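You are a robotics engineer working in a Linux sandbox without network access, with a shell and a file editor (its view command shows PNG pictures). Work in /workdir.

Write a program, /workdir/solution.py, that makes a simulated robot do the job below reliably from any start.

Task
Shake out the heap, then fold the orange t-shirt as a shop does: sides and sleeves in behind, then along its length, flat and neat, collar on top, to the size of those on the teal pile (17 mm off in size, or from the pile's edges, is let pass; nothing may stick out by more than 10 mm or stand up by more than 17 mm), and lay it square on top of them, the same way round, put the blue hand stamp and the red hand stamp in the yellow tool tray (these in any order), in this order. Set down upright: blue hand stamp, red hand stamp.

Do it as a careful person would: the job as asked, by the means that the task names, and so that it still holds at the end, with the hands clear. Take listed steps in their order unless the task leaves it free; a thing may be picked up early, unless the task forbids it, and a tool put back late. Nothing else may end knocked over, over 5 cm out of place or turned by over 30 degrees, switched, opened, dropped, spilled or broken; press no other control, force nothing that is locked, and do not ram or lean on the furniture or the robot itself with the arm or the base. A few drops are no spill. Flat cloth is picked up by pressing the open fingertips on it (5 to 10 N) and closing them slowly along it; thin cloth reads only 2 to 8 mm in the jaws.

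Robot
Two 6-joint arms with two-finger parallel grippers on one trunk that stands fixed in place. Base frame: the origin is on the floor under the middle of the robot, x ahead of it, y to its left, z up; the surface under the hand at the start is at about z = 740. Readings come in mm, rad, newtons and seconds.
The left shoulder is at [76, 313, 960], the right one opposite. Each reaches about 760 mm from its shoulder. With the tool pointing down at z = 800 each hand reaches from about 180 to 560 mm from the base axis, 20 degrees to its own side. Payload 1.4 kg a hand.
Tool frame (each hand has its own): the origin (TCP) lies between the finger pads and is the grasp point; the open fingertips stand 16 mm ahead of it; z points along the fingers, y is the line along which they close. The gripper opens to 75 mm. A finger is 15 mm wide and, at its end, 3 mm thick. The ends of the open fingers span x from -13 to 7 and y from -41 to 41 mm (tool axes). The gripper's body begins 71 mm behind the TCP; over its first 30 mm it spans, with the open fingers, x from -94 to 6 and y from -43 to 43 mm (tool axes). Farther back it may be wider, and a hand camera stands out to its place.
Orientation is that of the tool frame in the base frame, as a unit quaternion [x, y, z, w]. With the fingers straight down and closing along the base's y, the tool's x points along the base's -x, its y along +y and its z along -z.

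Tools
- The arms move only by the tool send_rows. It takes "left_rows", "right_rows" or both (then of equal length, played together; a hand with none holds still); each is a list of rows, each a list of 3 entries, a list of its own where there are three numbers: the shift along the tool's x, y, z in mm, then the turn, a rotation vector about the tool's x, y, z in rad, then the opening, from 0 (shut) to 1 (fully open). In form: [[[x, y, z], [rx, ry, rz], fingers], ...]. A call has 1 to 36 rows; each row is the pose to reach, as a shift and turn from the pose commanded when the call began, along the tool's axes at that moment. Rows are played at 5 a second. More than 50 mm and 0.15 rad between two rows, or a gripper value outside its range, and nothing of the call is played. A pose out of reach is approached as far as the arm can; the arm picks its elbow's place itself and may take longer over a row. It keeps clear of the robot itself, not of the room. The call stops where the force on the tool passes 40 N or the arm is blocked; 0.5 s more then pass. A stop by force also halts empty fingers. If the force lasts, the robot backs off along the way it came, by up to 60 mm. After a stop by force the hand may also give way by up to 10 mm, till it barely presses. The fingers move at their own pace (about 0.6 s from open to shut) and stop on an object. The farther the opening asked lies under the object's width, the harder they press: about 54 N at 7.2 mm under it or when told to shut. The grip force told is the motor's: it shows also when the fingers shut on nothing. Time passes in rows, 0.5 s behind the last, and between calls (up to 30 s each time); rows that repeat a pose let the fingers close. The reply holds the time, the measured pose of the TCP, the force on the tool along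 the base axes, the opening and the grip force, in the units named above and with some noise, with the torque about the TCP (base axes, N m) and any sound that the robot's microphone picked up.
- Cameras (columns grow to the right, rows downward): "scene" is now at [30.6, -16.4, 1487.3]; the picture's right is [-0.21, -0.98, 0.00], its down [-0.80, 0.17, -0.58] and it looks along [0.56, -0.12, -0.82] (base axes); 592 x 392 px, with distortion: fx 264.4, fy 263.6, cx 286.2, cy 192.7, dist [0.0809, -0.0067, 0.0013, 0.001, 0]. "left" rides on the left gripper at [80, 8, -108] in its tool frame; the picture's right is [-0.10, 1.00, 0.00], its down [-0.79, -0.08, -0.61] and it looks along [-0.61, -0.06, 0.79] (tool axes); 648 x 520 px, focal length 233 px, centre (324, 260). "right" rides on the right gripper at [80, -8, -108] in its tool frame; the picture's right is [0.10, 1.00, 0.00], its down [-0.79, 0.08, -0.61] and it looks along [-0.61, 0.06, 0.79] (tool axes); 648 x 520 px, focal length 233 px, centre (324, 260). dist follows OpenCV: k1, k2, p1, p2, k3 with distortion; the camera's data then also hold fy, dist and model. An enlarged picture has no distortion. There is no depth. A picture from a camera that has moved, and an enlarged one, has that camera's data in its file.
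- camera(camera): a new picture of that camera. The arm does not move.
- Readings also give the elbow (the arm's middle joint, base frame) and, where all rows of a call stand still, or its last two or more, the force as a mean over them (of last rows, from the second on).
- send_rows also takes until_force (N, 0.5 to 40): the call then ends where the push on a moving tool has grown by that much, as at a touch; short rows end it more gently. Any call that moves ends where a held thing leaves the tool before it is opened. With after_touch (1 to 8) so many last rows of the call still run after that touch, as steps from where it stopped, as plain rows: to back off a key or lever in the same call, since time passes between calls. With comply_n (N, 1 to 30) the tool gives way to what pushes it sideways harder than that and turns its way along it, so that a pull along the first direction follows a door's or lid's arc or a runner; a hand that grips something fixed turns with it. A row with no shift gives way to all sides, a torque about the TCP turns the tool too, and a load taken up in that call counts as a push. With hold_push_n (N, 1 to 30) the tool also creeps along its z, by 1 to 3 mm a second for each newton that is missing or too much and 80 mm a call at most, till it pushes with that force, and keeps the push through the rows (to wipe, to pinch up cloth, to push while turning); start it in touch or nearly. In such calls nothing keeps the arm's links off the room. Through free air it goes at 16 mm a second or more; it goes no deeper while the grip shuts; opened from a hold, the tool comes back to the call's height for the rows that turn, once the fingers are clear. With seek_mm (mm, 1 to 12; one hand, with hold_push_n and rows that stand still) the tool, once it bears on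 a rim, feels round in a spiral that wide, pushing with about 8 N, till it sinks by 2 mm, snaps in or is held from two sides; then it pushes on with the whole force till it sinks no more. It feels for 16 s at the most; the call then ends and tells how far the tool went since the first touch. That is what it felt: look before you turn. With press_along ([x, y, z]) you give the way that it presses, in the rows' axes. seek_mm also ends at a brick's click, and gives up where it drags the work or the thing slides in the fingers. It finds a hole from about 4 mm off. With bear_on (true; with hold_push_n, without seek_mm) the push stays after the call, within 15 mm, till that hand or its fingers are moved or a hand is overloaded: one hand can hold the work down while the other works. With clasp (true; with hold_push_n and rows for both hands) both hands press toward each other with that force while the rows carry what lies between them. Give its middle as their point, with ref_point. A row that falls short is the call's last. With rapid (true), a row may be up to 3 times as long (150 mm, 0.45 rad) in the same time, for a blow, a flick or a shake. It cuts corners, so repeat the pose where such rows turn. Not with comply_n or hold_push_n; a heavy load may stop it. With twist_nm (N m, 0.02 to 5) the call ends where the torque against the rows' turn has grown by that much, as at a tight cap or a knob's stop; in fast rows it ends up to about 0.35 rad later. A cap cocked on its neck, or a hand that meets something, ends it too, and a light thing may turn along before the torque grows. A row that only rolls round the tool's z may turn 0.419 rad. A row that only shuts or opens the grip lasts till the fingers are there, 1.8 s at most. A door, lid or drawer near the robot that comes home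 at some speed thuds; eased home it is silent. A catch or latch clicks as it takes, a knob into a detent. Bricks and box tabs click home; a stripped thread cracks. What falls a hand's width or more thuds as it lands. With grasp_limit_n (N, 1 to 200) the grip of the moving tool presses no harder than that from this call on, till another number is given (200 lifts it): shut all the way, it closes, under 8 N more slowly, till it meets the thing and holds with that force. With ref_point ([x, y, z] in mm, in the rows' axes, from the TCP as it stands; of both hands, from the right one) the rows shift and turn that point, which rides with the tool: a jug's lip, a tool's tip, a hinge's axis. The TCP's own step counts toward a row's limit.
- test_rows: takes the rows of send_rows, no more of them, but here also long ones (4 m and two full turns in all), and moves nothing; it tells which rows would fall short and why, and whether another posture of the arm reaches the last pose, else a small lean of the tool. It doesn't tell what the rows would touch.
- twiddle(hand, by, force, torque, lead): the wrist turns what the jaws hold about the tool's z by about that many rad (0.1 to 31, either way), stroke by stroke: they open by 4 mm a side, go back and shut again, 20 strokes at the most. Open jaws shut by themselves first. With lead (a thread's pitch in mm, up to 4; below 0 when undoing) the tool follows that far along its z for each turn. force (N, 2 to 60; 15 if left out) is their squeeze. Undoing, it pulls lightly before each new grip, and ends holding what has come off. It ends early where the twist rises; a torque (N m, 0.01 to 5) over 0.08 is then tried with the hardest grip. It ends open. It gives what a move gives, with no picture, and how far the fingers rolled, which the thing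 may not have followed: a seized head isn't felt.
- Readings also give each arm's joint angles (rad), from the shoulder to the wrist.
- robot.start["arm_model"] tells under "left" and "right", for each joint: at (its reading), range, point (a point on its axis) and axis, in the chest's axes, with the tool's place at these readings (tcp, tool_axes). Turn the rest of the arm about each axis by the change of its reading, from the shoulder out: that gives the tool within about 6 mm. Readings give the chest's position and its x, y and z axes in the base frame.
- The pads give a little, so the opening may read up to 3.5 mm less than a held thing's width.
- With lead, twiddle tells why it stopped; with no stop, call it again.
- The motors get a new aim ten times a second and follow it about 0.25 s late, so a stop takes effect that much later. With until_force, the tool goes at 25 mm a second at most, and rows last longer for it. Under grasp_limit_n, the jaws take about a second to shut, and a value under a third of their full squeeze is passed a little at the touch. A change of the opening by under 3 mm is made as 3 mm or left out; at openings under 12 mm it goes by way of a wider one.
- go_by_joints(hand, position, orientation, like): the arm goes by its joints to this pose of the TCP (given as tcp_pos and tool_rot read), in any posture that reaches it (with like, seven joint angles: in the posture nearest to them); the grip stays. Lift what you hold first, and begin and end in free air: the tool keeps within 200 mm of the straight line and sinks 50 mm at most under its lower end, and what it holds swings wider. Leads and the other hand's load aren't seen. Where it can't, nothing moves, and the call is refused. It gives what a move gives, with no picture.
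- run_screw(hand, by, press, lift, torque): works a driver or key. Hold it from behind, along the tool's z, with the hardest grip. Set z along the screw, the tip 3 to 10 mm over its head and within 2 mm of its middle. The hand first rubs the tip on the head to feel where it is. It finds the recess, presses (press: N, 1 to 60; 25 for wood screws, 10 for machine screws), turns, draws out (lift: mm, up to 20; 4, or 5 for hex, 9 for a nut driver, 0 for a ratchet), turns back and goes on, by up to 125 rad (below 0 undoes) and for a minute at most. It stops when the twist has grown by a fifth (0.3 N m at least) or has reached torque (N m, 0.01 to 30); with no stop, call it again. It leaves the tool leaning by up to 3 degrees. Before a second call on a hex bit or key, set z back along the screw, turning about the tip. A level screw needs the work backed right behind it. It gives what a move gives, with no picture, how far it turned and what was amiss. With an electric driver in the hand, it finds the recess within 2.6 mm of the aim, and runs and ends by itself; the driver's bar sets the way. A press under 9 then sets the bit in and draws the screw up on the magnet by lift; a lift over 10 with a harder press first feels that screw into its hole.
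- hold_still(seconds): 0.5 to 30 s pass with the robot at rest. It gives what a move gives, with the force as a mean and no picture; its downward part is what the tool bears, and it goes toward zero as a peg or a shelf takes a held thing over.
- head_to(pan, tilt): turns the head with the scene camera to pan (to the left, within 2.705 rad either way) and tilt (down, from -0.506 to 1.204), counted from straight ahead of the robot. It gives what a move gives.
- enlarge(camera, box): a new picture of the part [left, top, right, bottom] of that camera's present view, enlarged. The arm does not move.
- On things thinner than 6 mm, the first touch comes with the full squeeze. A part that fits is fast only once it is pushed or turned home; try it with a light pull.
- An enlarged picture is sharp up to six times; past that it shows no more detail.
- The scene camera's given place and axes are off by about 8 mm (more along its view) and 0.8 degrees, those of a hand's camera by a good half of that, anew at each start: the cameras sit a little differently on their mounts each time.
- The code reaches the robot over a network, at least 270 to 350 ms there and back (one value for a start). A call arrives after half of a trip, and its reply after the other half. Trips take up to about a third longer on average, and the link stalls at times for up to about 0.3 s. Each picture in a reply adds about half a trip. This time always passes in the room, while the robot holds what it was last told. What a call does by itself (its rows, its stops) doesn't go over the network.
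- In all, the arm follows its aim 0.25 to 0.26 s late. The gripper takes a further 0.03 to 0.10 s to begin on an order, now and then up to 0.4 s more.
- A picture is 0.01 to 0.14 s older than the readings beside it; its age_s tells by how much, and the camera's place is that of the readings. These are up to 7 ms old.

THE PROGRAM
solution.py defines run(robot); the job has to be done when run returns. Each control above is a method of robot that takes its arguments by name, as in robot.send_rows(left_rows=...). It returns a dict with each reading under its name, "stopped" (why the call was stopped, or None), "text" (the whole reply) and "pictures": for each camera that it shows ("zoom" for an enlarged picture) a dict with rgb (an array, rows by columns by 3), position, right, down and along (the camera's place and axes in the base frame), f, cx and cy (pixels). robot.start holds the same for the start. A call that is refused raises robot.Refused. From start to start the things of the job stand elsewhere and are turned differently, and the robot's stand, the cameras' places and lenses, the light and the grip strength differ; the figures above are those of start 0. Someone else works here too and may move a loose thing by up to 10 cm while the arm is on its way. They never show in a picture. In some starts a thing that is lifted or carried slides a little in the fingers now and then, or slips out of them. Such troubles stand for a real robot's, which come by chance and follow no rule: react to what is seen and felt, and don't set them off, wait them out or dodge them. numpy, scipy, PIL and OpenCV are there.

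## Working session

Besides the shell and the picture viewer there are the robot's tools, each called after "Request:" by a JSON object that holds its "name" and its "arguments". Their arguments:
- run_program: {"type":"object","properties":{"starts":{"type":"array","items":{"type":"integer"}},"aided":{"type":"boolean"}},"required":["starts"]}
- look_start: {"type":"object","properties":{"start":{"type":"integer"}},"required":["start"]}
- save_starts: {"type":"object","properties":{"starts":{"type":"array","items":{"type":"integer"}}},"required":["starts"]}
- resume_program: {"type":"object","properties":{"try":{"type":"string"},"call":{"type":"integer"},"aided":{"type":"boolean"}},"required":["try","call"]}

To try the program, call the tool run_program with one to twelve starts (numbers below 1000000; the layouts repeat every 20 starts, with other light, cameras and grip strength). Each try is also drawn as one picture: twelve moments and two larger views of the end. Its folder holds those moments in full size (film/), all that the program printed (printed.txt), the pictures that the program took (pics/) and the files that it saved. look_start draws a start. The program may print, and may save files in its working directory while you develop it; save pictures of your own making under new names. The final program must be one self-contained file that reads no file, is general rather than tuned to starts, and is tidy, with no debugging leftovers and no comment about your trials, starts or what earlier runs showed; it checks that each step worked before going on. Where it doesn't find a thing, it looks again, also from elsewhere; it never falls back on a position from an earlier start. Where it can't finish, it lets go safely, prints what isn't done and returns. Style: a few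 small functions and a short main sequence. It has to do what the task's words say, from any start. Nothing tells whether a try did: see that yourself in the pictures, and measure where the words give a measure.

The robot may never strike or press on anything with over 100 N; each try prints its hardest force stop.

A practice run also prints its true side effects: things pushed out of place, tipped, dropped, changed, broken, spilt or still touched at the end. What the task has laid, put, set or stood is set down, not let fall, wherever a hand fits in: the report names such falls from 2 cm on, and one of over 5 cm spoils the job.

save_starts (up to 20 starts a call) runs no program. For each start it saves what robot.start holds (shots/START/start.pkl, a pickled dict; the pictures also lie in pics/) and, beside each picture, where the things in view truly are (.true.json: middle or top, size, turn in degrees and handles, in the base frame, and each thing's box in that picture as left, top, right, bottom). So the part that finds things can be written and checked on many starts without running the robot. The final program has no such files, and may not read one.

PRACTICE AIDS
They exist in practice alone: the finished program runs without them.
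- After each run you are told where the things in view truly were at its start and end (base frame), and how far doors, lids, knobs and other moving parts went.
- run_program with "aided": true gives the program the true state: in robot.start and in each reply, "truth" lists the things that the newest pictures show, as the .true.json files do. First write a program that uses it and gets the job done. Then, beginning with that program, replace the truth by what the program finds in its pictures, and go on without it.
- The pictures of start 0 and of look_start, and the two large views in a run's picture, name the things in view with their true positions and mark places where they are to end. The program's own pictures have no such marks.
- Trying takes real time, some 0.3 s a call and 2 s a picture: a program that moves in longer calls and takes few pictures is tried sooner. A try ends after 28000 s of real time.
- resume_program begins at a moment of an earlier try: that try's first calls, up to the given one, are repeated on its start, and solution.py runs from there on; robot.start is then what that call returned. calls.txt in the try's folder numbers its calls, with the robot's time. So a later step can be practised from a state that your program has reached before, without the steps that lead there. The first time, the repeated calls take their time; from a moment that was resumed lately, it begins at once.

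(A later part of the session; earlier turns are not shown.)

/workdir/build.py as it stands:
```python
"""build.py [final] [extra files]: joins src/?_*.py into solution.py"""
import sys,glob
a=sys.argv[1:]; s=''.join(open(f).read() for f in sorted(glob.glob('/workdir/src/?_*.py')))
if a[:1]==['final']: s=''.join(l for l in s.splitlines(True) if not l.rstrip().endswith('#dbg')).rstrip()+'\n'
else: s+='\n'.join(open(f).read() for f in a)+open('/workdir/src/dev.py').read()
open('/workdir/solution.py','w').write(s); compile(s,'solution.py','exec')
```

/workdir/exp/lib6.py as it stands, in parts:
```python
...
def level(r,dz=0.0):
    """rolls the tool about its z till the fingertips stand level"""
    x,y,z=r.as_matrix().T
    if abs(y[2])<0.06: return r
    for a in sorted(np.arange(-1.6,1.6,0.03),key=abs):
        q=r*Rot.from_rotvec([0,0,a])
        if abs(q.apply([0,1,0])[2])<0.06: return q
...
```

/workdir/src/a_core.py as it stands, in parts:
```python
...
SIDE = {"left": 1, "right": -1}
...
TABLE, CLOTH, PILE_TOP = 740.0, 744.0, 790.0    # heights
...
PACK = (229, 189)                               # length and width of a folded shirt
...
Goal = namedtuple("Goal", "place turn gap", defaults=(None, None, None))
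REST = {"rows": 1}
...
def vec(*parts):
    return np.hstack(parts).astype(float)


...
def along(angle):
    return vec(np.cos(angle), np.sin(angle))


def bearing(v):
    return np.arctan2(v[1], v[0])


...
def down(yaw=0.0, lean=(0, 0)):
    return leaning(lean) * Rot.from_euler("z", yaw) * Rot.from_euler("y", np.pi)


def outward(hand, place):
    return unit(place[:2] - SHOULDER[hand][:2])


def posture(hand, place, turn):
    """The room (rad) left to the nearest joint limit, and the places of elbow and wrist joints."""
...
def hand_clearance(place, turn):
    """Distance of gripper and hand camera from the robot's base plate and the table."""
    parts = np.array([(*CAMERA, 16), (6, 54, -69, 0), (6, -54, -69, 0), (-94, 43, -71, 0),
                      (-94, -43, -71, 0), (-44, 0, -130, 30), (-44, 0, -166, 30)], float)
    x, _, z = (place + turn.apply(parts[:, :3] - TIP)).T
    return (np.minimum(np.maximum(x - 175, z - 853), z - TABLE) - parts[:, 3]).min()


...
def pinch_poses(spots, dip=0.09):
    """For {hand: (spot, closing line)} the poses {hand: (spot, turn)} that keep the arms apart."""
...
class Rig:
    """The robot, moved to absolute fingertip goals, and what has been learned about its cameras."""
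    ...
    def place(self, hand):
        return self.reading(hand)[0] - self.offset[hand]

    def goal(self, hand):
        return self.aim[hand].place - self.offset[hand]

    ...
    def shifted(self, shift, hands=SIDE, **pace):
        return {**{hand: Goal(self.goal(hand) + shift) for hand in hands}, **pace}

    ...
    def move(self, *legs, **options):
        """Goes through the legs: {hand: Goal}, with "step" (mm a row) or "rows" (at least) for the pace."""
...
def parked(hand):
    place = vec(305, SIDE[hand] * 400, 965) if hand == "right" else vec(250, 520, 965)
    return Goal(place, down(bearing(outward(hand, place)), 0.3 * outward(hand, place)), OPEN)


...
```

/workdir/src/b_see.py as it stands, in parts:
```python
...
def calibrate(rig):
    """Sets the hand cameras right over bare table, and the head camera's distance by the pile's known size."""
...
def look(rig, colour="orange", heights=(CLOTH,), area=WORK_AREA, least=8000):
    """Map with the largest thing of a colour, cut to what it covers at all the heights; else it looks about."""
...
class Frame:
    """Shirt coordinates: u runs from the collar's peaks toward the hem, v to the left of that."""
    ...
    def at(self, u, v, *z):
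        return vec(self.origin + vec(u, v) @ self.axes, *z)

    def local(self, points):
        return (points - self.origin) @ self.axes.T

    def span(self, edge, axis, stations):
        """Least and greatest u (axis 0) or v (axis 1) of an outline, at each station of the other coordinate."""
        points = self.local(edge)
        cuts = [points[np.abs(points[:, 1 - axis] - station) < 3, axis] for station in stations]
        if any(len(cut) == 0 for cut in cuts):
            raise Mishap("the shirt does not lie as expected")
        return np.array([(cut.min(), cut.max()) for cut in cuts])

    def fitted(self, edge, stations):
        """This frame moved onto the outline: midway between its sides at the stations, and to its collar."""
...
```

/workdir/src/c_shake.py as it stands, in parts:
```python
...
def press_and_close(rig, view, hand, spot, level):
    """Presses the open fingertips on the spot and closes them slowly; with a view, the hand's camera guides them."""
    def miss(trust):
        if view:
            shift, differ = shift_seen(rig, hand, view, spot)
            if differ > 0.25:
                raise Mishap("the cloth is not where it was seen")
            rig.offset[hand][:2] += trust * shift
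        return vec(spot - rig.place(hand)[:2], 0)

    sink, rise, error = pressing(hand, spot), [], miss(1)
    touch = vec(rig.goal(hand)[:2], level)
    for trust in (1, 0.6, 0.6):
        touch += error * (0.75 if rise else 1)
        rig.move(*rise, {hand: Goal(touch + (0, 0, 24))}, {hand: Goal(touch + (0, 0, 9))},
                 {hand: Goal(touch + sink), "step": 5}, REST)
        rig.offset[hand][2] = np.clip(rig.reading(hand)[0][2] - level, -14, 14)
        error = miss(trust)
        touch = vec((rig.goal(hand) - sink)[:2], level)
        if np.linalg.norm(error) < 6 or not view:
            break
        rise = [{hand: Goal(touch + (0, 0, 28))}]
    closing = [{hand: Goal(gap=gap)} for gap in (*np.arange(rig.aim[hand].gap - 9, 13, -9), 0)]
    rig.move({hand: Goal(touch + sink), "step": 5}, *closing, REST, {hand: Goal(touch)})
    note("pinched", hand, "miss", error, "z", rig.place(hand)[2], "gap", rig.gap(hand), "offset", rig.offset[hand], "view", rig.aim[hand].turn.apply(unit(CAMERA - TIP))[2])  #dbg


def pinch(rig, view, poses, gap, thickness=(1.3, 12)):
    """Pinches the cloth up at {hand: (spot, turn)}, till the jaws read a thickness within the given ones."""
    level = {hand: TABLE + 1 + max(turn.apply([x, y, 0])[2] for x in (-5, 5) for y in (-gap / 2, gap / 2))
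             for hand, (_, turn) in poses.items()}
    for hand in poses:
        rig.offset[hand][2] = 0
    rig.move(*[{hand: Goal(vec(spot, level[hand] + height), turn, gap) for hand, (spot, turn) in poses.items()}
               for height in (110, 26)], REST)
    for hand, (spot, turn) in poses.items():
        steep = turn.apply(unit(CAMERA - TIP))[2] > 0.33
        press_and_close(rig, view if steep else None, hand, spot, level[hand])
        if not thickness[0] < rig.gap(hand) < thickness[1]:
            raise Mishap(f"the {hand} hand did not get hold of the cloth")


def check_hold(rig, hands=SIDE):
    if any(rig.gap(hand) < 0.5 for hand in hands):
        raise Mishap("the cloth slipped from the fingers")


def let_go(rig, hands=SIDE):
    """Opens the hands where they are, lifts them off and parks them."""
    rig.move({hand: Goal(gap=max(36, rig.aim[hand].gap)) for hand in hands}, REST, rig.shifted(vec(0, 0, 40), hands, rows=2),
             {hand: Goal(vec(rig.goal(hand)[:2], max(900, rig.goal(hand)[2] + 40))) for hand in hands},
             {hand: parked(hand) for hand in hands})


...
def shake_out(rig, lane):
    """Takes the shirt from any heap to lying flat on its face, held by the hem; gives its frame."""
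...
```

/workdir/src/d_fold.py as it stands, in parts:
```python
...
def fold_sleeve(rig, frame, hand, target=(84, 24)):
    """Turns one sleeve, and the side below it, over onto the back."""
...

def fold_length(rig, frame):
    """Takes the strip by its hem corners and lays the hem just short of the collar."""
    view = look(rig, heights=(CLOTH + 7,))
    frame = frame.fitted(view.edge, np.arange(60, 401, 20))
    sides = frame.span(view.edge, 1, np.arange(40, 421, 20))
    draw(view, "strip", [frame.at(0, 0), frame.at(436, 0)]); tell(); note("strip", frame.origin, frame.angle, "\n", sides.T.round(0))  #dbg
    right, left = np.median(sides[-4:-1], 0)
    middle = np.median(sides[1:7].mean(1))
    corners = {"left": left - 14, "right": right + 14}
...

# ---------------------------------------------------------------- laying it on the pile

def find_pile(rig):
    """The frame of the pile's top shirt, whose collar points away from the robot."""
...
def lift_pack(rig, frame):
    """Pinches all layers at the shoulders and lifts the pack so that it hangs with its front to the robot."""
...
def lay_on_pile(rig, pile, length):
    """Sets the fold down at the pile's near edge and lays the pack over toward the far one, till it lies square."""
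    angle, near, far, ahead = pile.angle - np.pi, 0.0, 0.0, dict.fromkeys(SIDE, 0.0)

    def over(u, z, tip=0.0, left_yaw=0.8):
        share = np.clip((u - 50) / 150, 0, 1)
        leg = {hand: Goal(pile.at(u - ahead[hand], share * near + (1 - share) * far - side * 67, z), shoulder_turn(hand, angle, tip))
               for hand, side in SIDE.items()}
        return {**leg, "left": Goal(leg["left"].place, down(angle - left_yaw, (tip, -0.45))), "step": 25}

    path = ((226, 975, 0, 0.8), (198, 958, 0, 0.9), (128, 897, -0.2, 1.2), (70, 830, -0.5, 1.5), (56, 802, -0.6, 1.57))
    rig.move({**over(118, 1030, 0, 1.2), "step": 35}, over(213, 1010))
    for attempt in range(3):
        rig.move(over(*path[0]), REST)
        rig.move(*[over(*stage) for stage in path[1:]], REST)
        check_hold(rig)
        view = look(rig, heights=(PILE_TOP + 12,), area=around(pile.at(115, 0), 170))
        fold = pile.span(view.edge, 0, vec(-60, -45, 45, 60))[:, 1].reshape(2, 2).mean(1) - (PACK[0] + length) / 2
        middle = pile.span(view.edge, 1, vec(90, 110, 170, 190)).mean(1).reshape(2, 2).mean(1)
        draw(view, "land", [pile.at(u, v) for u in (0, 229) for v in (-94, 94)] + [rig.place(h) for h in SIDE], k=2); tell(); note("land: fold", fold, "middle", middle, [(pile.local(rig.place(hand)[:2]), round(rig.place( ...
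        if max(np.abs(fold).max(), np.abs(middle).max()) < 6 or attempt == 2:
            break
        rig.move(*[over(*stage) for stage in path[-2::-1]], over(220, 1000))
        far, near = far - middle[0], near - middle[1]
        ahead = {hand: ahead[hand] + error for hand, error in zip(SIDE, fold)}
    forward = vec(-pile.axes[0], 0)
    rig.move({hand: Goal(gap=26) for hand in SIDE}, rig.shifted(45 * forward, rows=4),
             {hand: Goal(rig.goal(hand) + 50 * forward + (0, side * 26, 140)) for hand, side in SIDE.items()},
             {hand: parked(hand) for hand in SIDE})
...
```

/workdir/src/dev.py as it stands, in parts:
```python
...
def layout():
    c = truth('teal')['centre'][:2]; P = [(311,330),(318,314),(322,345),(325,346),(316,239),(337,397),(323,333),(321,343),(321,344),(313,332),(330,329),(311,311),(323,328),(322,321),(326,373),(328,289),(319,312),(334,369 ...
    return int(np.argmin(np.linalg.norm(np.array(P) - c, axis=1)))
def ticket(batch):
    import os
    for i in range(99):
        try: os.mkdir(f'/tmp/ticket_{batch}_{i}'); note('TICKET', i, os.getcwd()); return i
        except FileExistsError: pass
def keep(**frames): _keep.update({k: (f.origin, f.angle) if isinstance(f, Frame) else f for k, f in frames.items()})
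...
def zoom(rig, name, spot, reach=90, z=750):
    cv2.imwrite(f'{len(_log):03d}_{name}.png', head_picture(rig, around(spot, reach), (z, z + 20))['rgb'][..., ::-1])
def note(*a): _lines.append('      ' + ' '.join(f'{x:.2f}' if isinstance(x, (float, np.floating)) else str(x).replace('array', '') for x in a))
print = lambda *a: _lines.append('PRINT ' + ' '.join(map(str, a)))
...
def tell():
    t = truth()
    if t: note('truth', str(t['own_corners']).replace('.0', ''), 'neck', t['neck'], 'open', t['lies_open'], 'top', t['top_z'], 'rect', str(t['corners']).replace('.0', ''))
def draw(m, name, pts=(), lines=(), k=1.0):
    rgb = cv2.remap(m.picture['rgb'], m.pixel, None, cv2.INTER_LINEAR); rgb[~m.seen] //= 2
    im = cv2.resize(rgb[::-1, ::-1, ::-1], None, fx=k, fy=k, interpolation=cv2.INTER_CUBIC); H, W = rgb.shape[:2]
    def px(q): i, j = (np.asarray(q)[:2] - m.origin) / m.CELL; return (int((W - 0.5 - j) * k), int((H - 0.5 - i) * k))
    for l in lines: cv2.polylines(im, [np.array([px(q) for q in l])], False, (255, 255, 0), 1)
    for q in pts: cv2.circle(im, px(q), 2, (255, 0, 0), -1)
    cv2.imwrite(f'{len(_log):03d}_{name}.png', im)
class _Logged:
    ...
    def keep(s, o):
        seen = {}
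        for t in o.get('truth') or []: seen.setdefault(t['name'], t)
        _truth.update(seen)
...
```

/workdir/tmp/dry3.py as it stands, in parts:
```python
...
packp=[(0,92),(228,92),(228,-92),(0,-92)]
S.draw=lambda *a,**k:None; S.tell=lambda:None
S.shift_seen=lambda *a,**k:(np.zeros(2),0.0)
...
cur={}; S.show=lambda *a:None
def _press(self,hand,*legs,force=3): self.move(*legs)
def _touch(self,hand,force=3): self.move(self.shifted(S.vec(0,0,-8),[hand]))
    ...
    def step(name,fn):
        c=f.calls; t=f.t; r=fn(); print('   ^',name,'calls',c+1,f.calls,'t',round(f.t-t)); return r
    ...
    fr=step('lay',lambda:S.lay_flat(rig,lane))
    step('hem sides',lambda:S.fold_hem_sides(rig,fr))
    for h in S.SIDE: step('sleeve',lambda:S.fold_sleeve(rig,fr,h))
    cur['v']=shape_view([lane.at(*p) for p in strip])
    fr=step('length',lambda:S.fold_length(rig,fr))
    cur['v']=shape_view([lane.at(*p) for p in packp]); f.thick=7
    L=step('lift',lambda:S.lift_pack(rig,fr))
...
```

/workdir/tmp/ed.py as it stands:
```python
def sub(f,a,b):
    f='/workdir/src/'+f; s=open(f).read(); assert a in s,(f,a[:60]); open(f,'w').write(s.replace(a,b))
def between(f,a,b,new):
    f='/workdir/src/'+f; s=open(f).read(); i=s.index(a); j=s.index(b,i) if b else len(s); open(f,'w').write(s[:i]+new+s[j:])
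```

View /workdir/tmp/s.png

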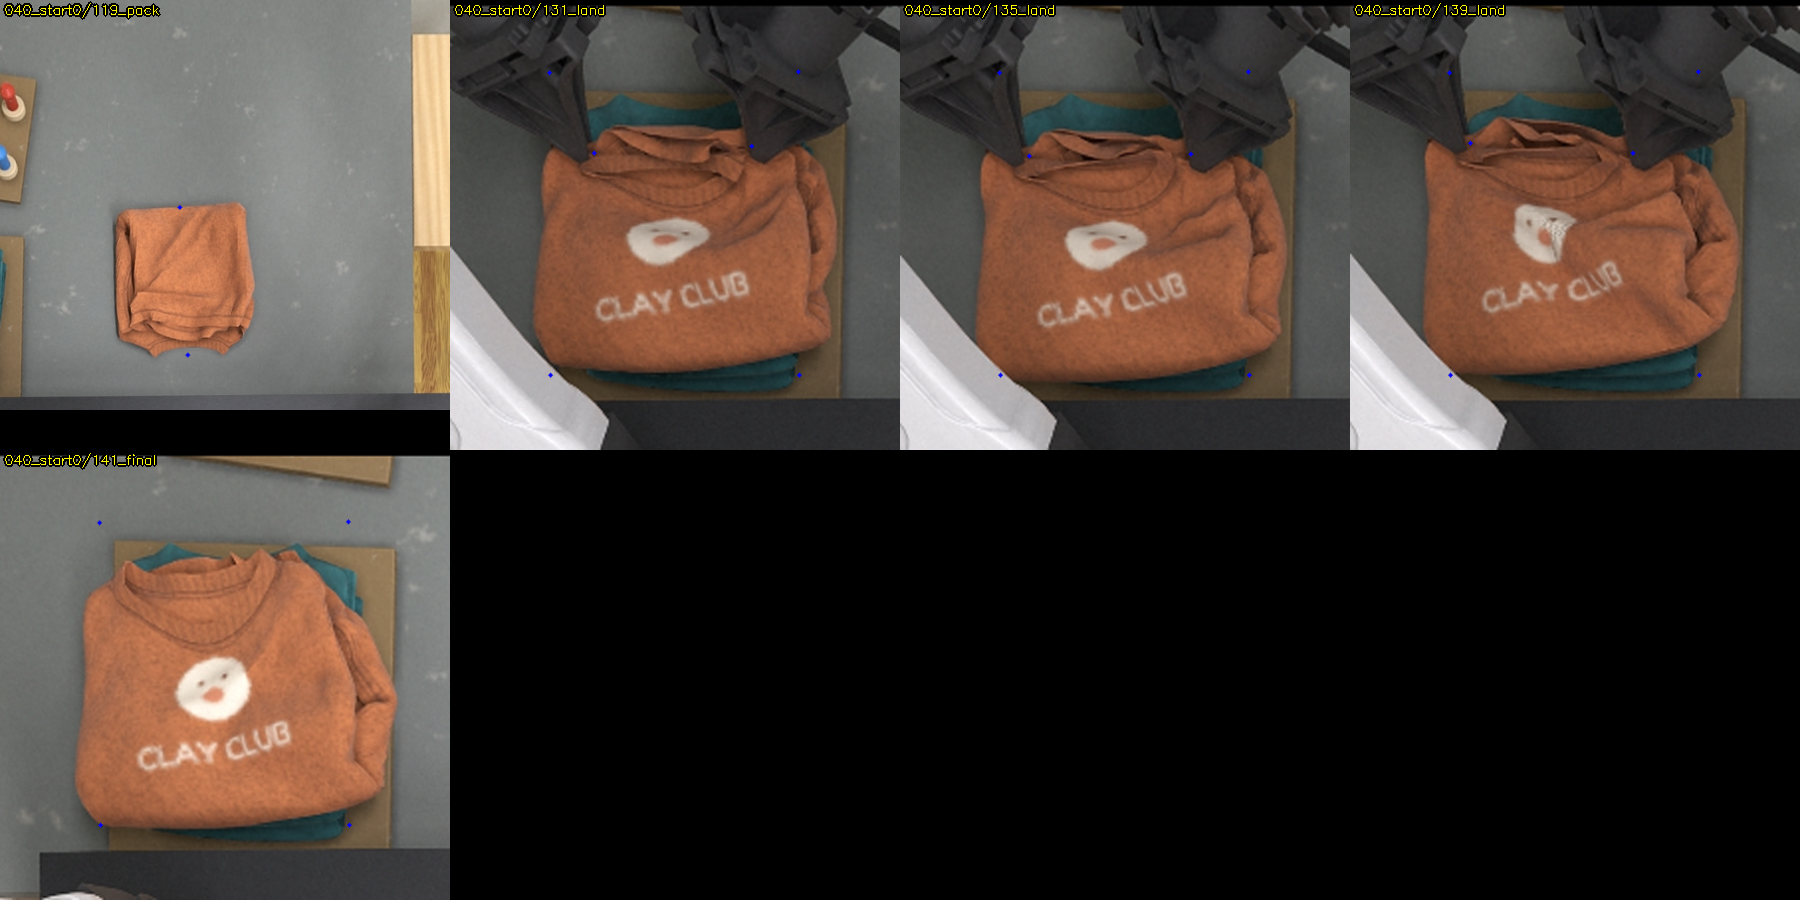

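```bash
cd /workdir && python3 - <<'E'
import sys; sys.path.insert(0,'tmp')
from ed import *
s=open('src/d_fold.py').read()
a=s.index('def fold_length'); b=s.index('# ---------------------------------------------------------------- laying it on the pile')
new='''def take_strip_end(rig, frame):
    """Pinches both hem corners of the strip, flaps and all; gives the strip's frame after that."""
    view = look(rig, heights=(CLOTH + 7,))
    frame = frame.fitted(view.edge, np.arange(60, 401, 20))
    sides = frame.span(view.edge, 1, np.arange(40, 421, 20))
    draw(view, "strip", [frame.at(0, 0), frame.at(436, 0)]); tell(); note("strip", frame.origin, frame.angle, "\\n", sides.T.round(0))  #dbg
    right, left = np.median(sides[-4:-1], 0)
    hem = np.median(frame.span(view.edge, 0, vec(-20, 0, 20))[:, 1])
    spots = {hand: (frame.at(hem - 9, v), SIDE[hand] * frame.axes[1]) for hand, v in zip(SIDE, (left - 16, right + 16))}
    pinch(rig, None, pinch_poses(spots, 0.05), 48, (2.5, 12))
    rig.move(rig.shifted(vec(-5 * frame.axes[0], 30), rows=2), REST)
    view = look(rig, heights=(CLOTH + 7,))
    frame = frame.fitted(view.edge, np.arange(60, 261, 20))
    draw(view, "held", [frame.at(0, 0), frame.at(436, 0), rig.place("left"), rig.place("right")]); tell(); note("held", hem, [frame.local(rig.place(hand)[:2]) for hand in SIDE], frame.origin, frame.angle); zoom(rig, "z_held", frame.at(400, 0), 130)  #dbg
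    return frame


def fold_length(rig, frame, way="B"):
    """Carries the strip's hem over and lays it just short of the collar."""
    frame = take_strip_end(rig, frame)
    start = {hand: frame.local(rig.goal(hand)[:2]) for hand in SIDE}
    end = 2 * PACK[0] + 24 - np.mean([u for u, _ in start.values()])

    def carried(hand, share, z, roll):
        side = SIDE[hand]
        u, v = start[hand] + (vec(end, side * 68) - start[hand]) * share
        facing = bearing(outward(hand, frame.at(u, v)))
        if way == "A":
            yaw = np.clip(frame.angle - side * (0.75 + 1.55 * roll), facing - 1.65, facing + 1.65)
            return Goal(frame.at(u, v), z and down(yaw, 0.7 * along(yaw)))._replace(place=frame.at(u, v, z))
        if way == "C":
            yaw = frame.angle - side * (0.6 + 0.7 * roll)
            return Goal(frame.at(u, v, z), down(yaw, 0.6 * along(frame.angle - side * (0.7 + 1.3 * roll))))
        yaw = np.clip(frame.angle - side * (0.6 + 2.1 * roll), facing - 1.8, facing + 1.8)
        return Goal(frame.at(u, v, z), down(yaw, (0.65 + 0.25 * roll**2) * along(frame.angle - side * (0.75 + 0.95 * min(1, 2 * roll)))))

    rig.move(*[{hand: carried(hand, *stage) for hand in SIDE} for stage in (
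        (0.03, 785, 0), (0.15, 815, 0), (0.5, 820, 0.1), (0.72, 810, 0.5), (0.85, 795, 0.8), (0.95, 782, 1), (1, 770, 1))], REST)
    note("fold end", end, [(frame.local(rig.place(hand)[:2]), round(rig.place(hand)[2])) for hand in SIDE]); zoom(rig, "z_over", frame.at(120, 0), 150)  #dbg
    check_hold(rig)

    def away(u, v, z, roll=None, **pace):
        return {**{hand: Goal(rig.goal(hand) + vec(vec(u, side * v) @ frame.axes, z), roll and carried(hand, 1, 800, roll).turn)
                   for hand, side in SIDE.items()}, **pace}

    sweep = {"A": (-16, 4, 8), "B": (-14, 22, 12), "C": (-34, 4, 4)}[way]
    rig.move({hand: Goal(gap=26) for hand in SIDE}, away(*sweep, rows=3), away(sweep[0] + 8, sweep[1] + 8, 60), away(50, 40, 160, 0.4),
             {hand: parked(hand) for hand in SIDE})
    return frame


'''
open('src/d_fold.py','w').write(s[:a]+new+s[b:])
sub('d_fold.py','if max(np.abs(fold).max(), np.abs(middle).max()) < 6 or attempt == 2:','if max(np.abs(fold).max(), np.abs(middle).max()) < 99 or attempt == 2:')
sub('a_core.py','vec(250, 520, 965)','vec(310, 540, 965)')
sub('c_shake.py','''    rig.move(*[{hand: Goal(vec(spot, level[hand] + height), turn, gap) for hand, (spot, turn) in poses.items()}
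               for height in (110, 26)], REST)''','''    rig.move({hand: Goal(vec(max(spot[0], 340), spot[1], 880), turn, gap) for hand, (spot, turn) in poses.items()},
             *[{hand: Goal(vec(spot, level[hand] + height)) for hand, (spot, _) in poses.items()} for height in (90, 26)], REST)''')
sub('c_shake.py','''    closing = [{hand: Goal(gap=gap)} for gap in (*np.arange(rig.aim[hand].gap - 9, 13, -9), 0)]
    rig.move({hand: Goal(touch + sink), "step": 5}, *closing, REST, {hand: Goal(touch)})''','''    closing = [{hand: Goal(touch + sink * (0.9 + 0.2 / gap**0.5), gap=gap)} for gap in np.arange(rig.aim[hand].gap - 7, 12, -7)]
    rig.move({hand: Goal(touch + 0.9 * sink), "step": 5}, *closing, {hand: Goal(gap=0)}, REST, {hand: Goal(touch)})''')
sub('c_shake.py','touch + sink * (0.9 + 0.2 / gap**0.5), gap=gap','touch + sink - (0, 0, 1 - gap / 30), gap=gap')
sub('c_shake.py','rig.move({hand: Goal(touch + 0.9 * sink), "step": 5}, *closing','rig.move({hand: Goal(touch + sink), "step": 5}, *closing')
E
python3 - <<'E'
s=open('/workdir/tmp/dry3.py').read()
s=s.replace("    step('hem sides',lambda:S.fold_hem_sides(rig,fr))\n","    S.let_go(rig)\n")
s=s.replace("    fr=step('length',lambda:S.fold_length(rig,fr))\n","    f.thick=4\n    for way in (sys.argv[1:] or 'B'): print('  way',way); fr=step('length',lambda:S.fold_length(rig,fr,way))\n")
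s=s.replace("S.draw=lambda","S.zoom=lambda *a,**k:None; S.draw=lambda")
s=s.replace("def _press(self,hand,*legs,force=3): self.move(*legs)","S.pressing=lambda h,s:np.zeros(3)\ndef _press(self,hand,*legs,force=3): self.move(*legs)")
open('/workdir/tmp/dry3.py','w').write(s)
E
cat > exp/e3.py <<'E'
def experiment(robot):
    variant = 'ABC'[ticket(47) % 3]
    rig = Rig(robot)
    calibrate(rig)
    pile = find_pile(rig)
    note('VARIANT', variant, layout())
    y = np.clip(pile.at(115, 0)[1] - 370, -130, -55)
    lane = Frame(vec(230, y), np.arctan2(-15 - y, 420) if y > -100 else 0.15); keep(lane=lane, pile=pile)
    for attempt in range(3):
        try:
            frame = shake_out(rig, lane); keep(frame=frame); break
        except Mishap as m:
            print('Mishap', m); let_go(rig)
    let_go(rig)
    for hand in SIDE:
        fold_sleeve(rig, frame, hand)
    zoom(rig, 'z_strip', frame.at(220, 0), 250)
    frame = fold_length(rig, frame, variant); keep(frame=frame)
    zoom(rig, 'z_pack', frame.at(115, 0), 150)
    pile = find_pile(rig); keep(pile=pile)
    lay_on_pile(rig, pile, lift_pack(rig, frame))
    zoom(rig, 'z_final', pile.at(115, 0), 150, 790)
E
python3 build.py exp/e3.py; cat tmp/dry2.py | head -60; python3 tmp/dry3.py A B C 2>&1 | grep -v '\^' | head -50
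```

```text
"""kinematic stand-in for the new library"""
import sys, pickle, json, numpy as np, builtins, os
sys.path.insert(0,'/workdir'); os.makedirs('/tmp/dry',exist_ok=True); os.chdir('/tmp/dry')
import solution as S
from scipy.spatial.transform import Rotation as Rot
class Fake:
    Refused=ValueError
    def __init__(s,n):
        s.start=pickle.load(open(f'/workdir/shots/{n}/start.pkl','rb')); s.o=dict(s.start); s.t=0; s.calls=0
        s.o['text']=''; s.o['stopped']=None; s.o['truth']=json.load(open(f'/workdir/shots/{n}/pics/000_scene.true.json'))['things']
        s.o['pictures']={**s.o['pictures'],'zoom':s.o['pictures']['scene']}
    def out(s):
        s.calls+=1; o=dict(s.o); o['time']=round(s.t,1); return o
    def camera(s,camera):
        o=s.out()
        if camera!='scene':
            p=dict(o['pictures'][camera]); R0=Rot.from_quat(s.start[camera+'_tool_rot']); R=Rot.from_quat(s.o[camera+'_tool_rot'])*R0.inv()
            p['position']=R.apply(p['position']-s.start[camera+'_tcp_pos'])+s.o[camera+'_tcp_pos']
            for k in ('right','down','along'): p[k]=R.apply(p[k])
            o['pictures']={camera:p}
        return o
    def send_rows(s,rapid=False,**k):
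        path={h:[(np.array(s.o[h+'_tcp_pos'])+Rot.from_quat(s.o[h+'_tool_rot']).apply(S.TIP),Rot.from_quat(s.o[h+'_tool_rot']))]*37 for h in S.SIDE}
        bad=[]
        for h in S.SIDE:
            rows=k.get(h+'_rows')
            if not rows: continue
            p=np.array(s.o[h+'_tcp_pos']); r=Rot.from_quat(s.o[h+'_tool_rot']); a=np.zeros(3); w=Rot.identity(); f=3 if rapid else 1
            for i,(d,v,g) in enumerate(rows):
                d=np.array(d); v=Rot.from_rotvec(v)
                if np.linalg.norm(d-a)>50*f or (w.inv()*v).magnitude()>0.15*f: print('ROW TOO LONG',h,i,np.linalg.norm(d-a),(w.inv()*v).magnitude())
                a,w=d,v; q=p+r.apply(d); R=r*v; tip=q+R.apply(S.TIP)
                path[h][i]=(tip,R); n=i+1
                c=S.hand_clearance(tip,R); m=S.posture(h,tip,R)[0]
                if c<5 or m<0.0: bad.append((round(m,2),round(c),h,i,tip.round(0)))
            s.o[h+'_tcp_pos']=q.tolist(); s.o[h+'_tool_rot']=R.as_quat().tolist(); s.o[h+'_finger_gap']=max(g*75,getattr(s,'thick',1.8))
        if bad: print('call',s.calls+1,len(bad),'rows; worst',min(bad,key=lambda b:min(b[0],b[1]/100)))
        cl=[S.arm_clearance(path['left'][i],path['right'][i]) for i in range(n)]
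        if min(cl)<0: i=int(np.argmin(cl)); print('call',s.calls+1,'row',i,'ARMS',round(min(cl)),path['left'][i][0].round(0),path['right'][i][0].round(0))
        s.o['left_mean force']=s.o['right_mean force']=[0,0,5]
        s.t+=0.9+0.2*n; return s.out()
    def __getattr__(s,n):
        if n=='thick': raise AttributeError
        return lambda **k: s.out()
if __name__=='__main__':
    for n in sys.argv[1:]:
        f=Fake(int(n)); S._lines.clear(); S.run(f); print(n,'t',f.t,S._lines[-1][-600:])
=== start 0
  way A
  way B
call 63 9 rows; worst (np.float64(-0.14), -11, 'right', 30, array([ 293., -118.,  770.]))
call 64 35 rows; worst (np.float64(-0.63), 8, 'right', 16, array([ 294., -149.,  838.]))
  way C
=== start 4
  way A
call 55 2 rows; worst (np.float64(-0.0), 56, 'right', 23, array([ 296., -190.,  770.]))
call 56 6 rows; worst (np.float64(-0.05), 98, 'right', 5, array([ 290., -203.,  830.]))
  way B
call 63 18 rows; worst (np.float64(-1.02), 6, 'right', 30, array([ 317., -187.,  783.]))
call 64 24 rows; worst (np.float64(-0.99), 14, 'right', 10, array([ 315., -221.,  865.]))
  way C
=== start 5
  way A
  way B
call 63 9 rows; worst (np.float64(-0.14), -11, 'right', 30, array([ 293., -118.,  770.]))
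call 64 35 rows; worst (np.float64(-0.63), 8, 'right', 16, array([ 294., -149.,  838.]))
  way C
call 82 2 rows; worst (np.float64(0.05), -7, 'right', 18, array([378., 330., 802.]))
call 83 5 rows; worst (np.float64(0.03), -25, 'right', 3, array([412., 330., 802.]))
```

```bash
cd /workdir && python3 - <<'E'
import sys; sys.path.insert(0,'tmp')
from ed import *
s=open('src/d_fold.py').read()
a=s.index('        facing = bearing(outward(hand, frame.at(u, v)))'); b=s.index('    rig.move(*[{hand: carried')
new='''        for part in np.arange(roll, -0.01, -0.02):
            yaw = frame.angle - side * {"A": 0.75 + 1.55 * part, "B": 0.6 + 2.1 * part, "C": 0.6 + 0.7 * part}[way]
            lean = {"A": 0.7 * along(yaw), "B": (0.65 + 0.25 * roll**2) * along(frame.angle - side * (0.75 + 0.8 * min(1, 2 * roll))),
                    "C": 0.6 * along(frame.angle - side * (0.7 + 1.3 * roll))}[way]
            if share < 0.6 or posture(hand, frame.at(u, v, z), down(yaw, lean))[0] > 0.15:
                break
        return Goal(frame.at(u, v, z), down(yaw, lean))

'''
open('src/d_fold.py','w').write(s[:a]+new+s[b:])
sub('d_fold.py','roll and carried(hand, 1, 800, roll).turn','roll and carried(hand, 0.7, 800, roll).turn')
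sub('d_fold.py','away(sweep[0] + 8, sweep[1] + 8, 60), away(50, 40, 160, 0.4)','away(sweep[0] + 8, sweep[1] + 4, 55), away(70, 30, 150, 0.3)')
sub('d_fold.py','(56, 802, -0.6, 1.57))','(56, 802, -0.6, 1.57))')
E
python3 build.py exp/e3.py; python3 tmp/dry3.py A B C 2>&1 | grep -v '\^' | head -50
```

```text
=== start 0
  way A
  way B
call 63 2 rows; worst (np.float64(0.29), -4, 'left', 24, array([280.,  18., 770.]))
call 64 4 rows; worst (np.float64(0.19), -18, 'left', 3, array([264.,  38., 782.]))
  way C
=== start 4
  way A
  way B
call 63 2 rows; worst (np.float64(0.48), -11, 'left', 24, array([276., -55., 770.]))
call 64 29 rows; worst (np.float64(-1.04), 0, 'right', 14, array([ 296., -216.,  827.]))
  way C
=== start 5
  way A
  way B
call 63 2 rows; worst (np.float64(0.29), -4, 'left', 24, array([280.,  18., 770.]))
call 64 4 rows; worst (np.float64(0.19), -18, 'left', 3, array([264.,  38., 782.]))
  way C
call 81 2 rows; worst (np.float64(0.05), -7, 'right', 18, array([378., 330., 802.]))
call 82 5 rows; worst (np.float64(0.03), -25, 'right', 3, array([412., 330., 802.]))
```

```bash
cd /workdir && python3 - <<'E'
import sys; sys.path.insert(0,'tmp')
from ed import *
sub('d_fold.py','posture(hand, frame.at(u, v, z), down(yaw, lean))[0] > 0.15:','posture(hand, frame.at(u, v, z), down(yaw, lean))[0] > 0.2 and hand_clearance(frame.at(u - 12, v, z), down(yaw, lean)) > 10:')
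E
python3 build.py exp/e3.py; python3 tmp/dry3.py B 2>&1 | grep -v '\^' | head -50
```

```text
=== start 0
  way B
=== start 4
  way B
=== start 5
  way B
call 65 2 rows; worst (np.float64(0.05), -7, 'right', 18, array([378., 330., 802.]))
call 66 5 rows; worst (np.float64(0.03), -25, 'right', 3, array([412., 330., 802.]))
```

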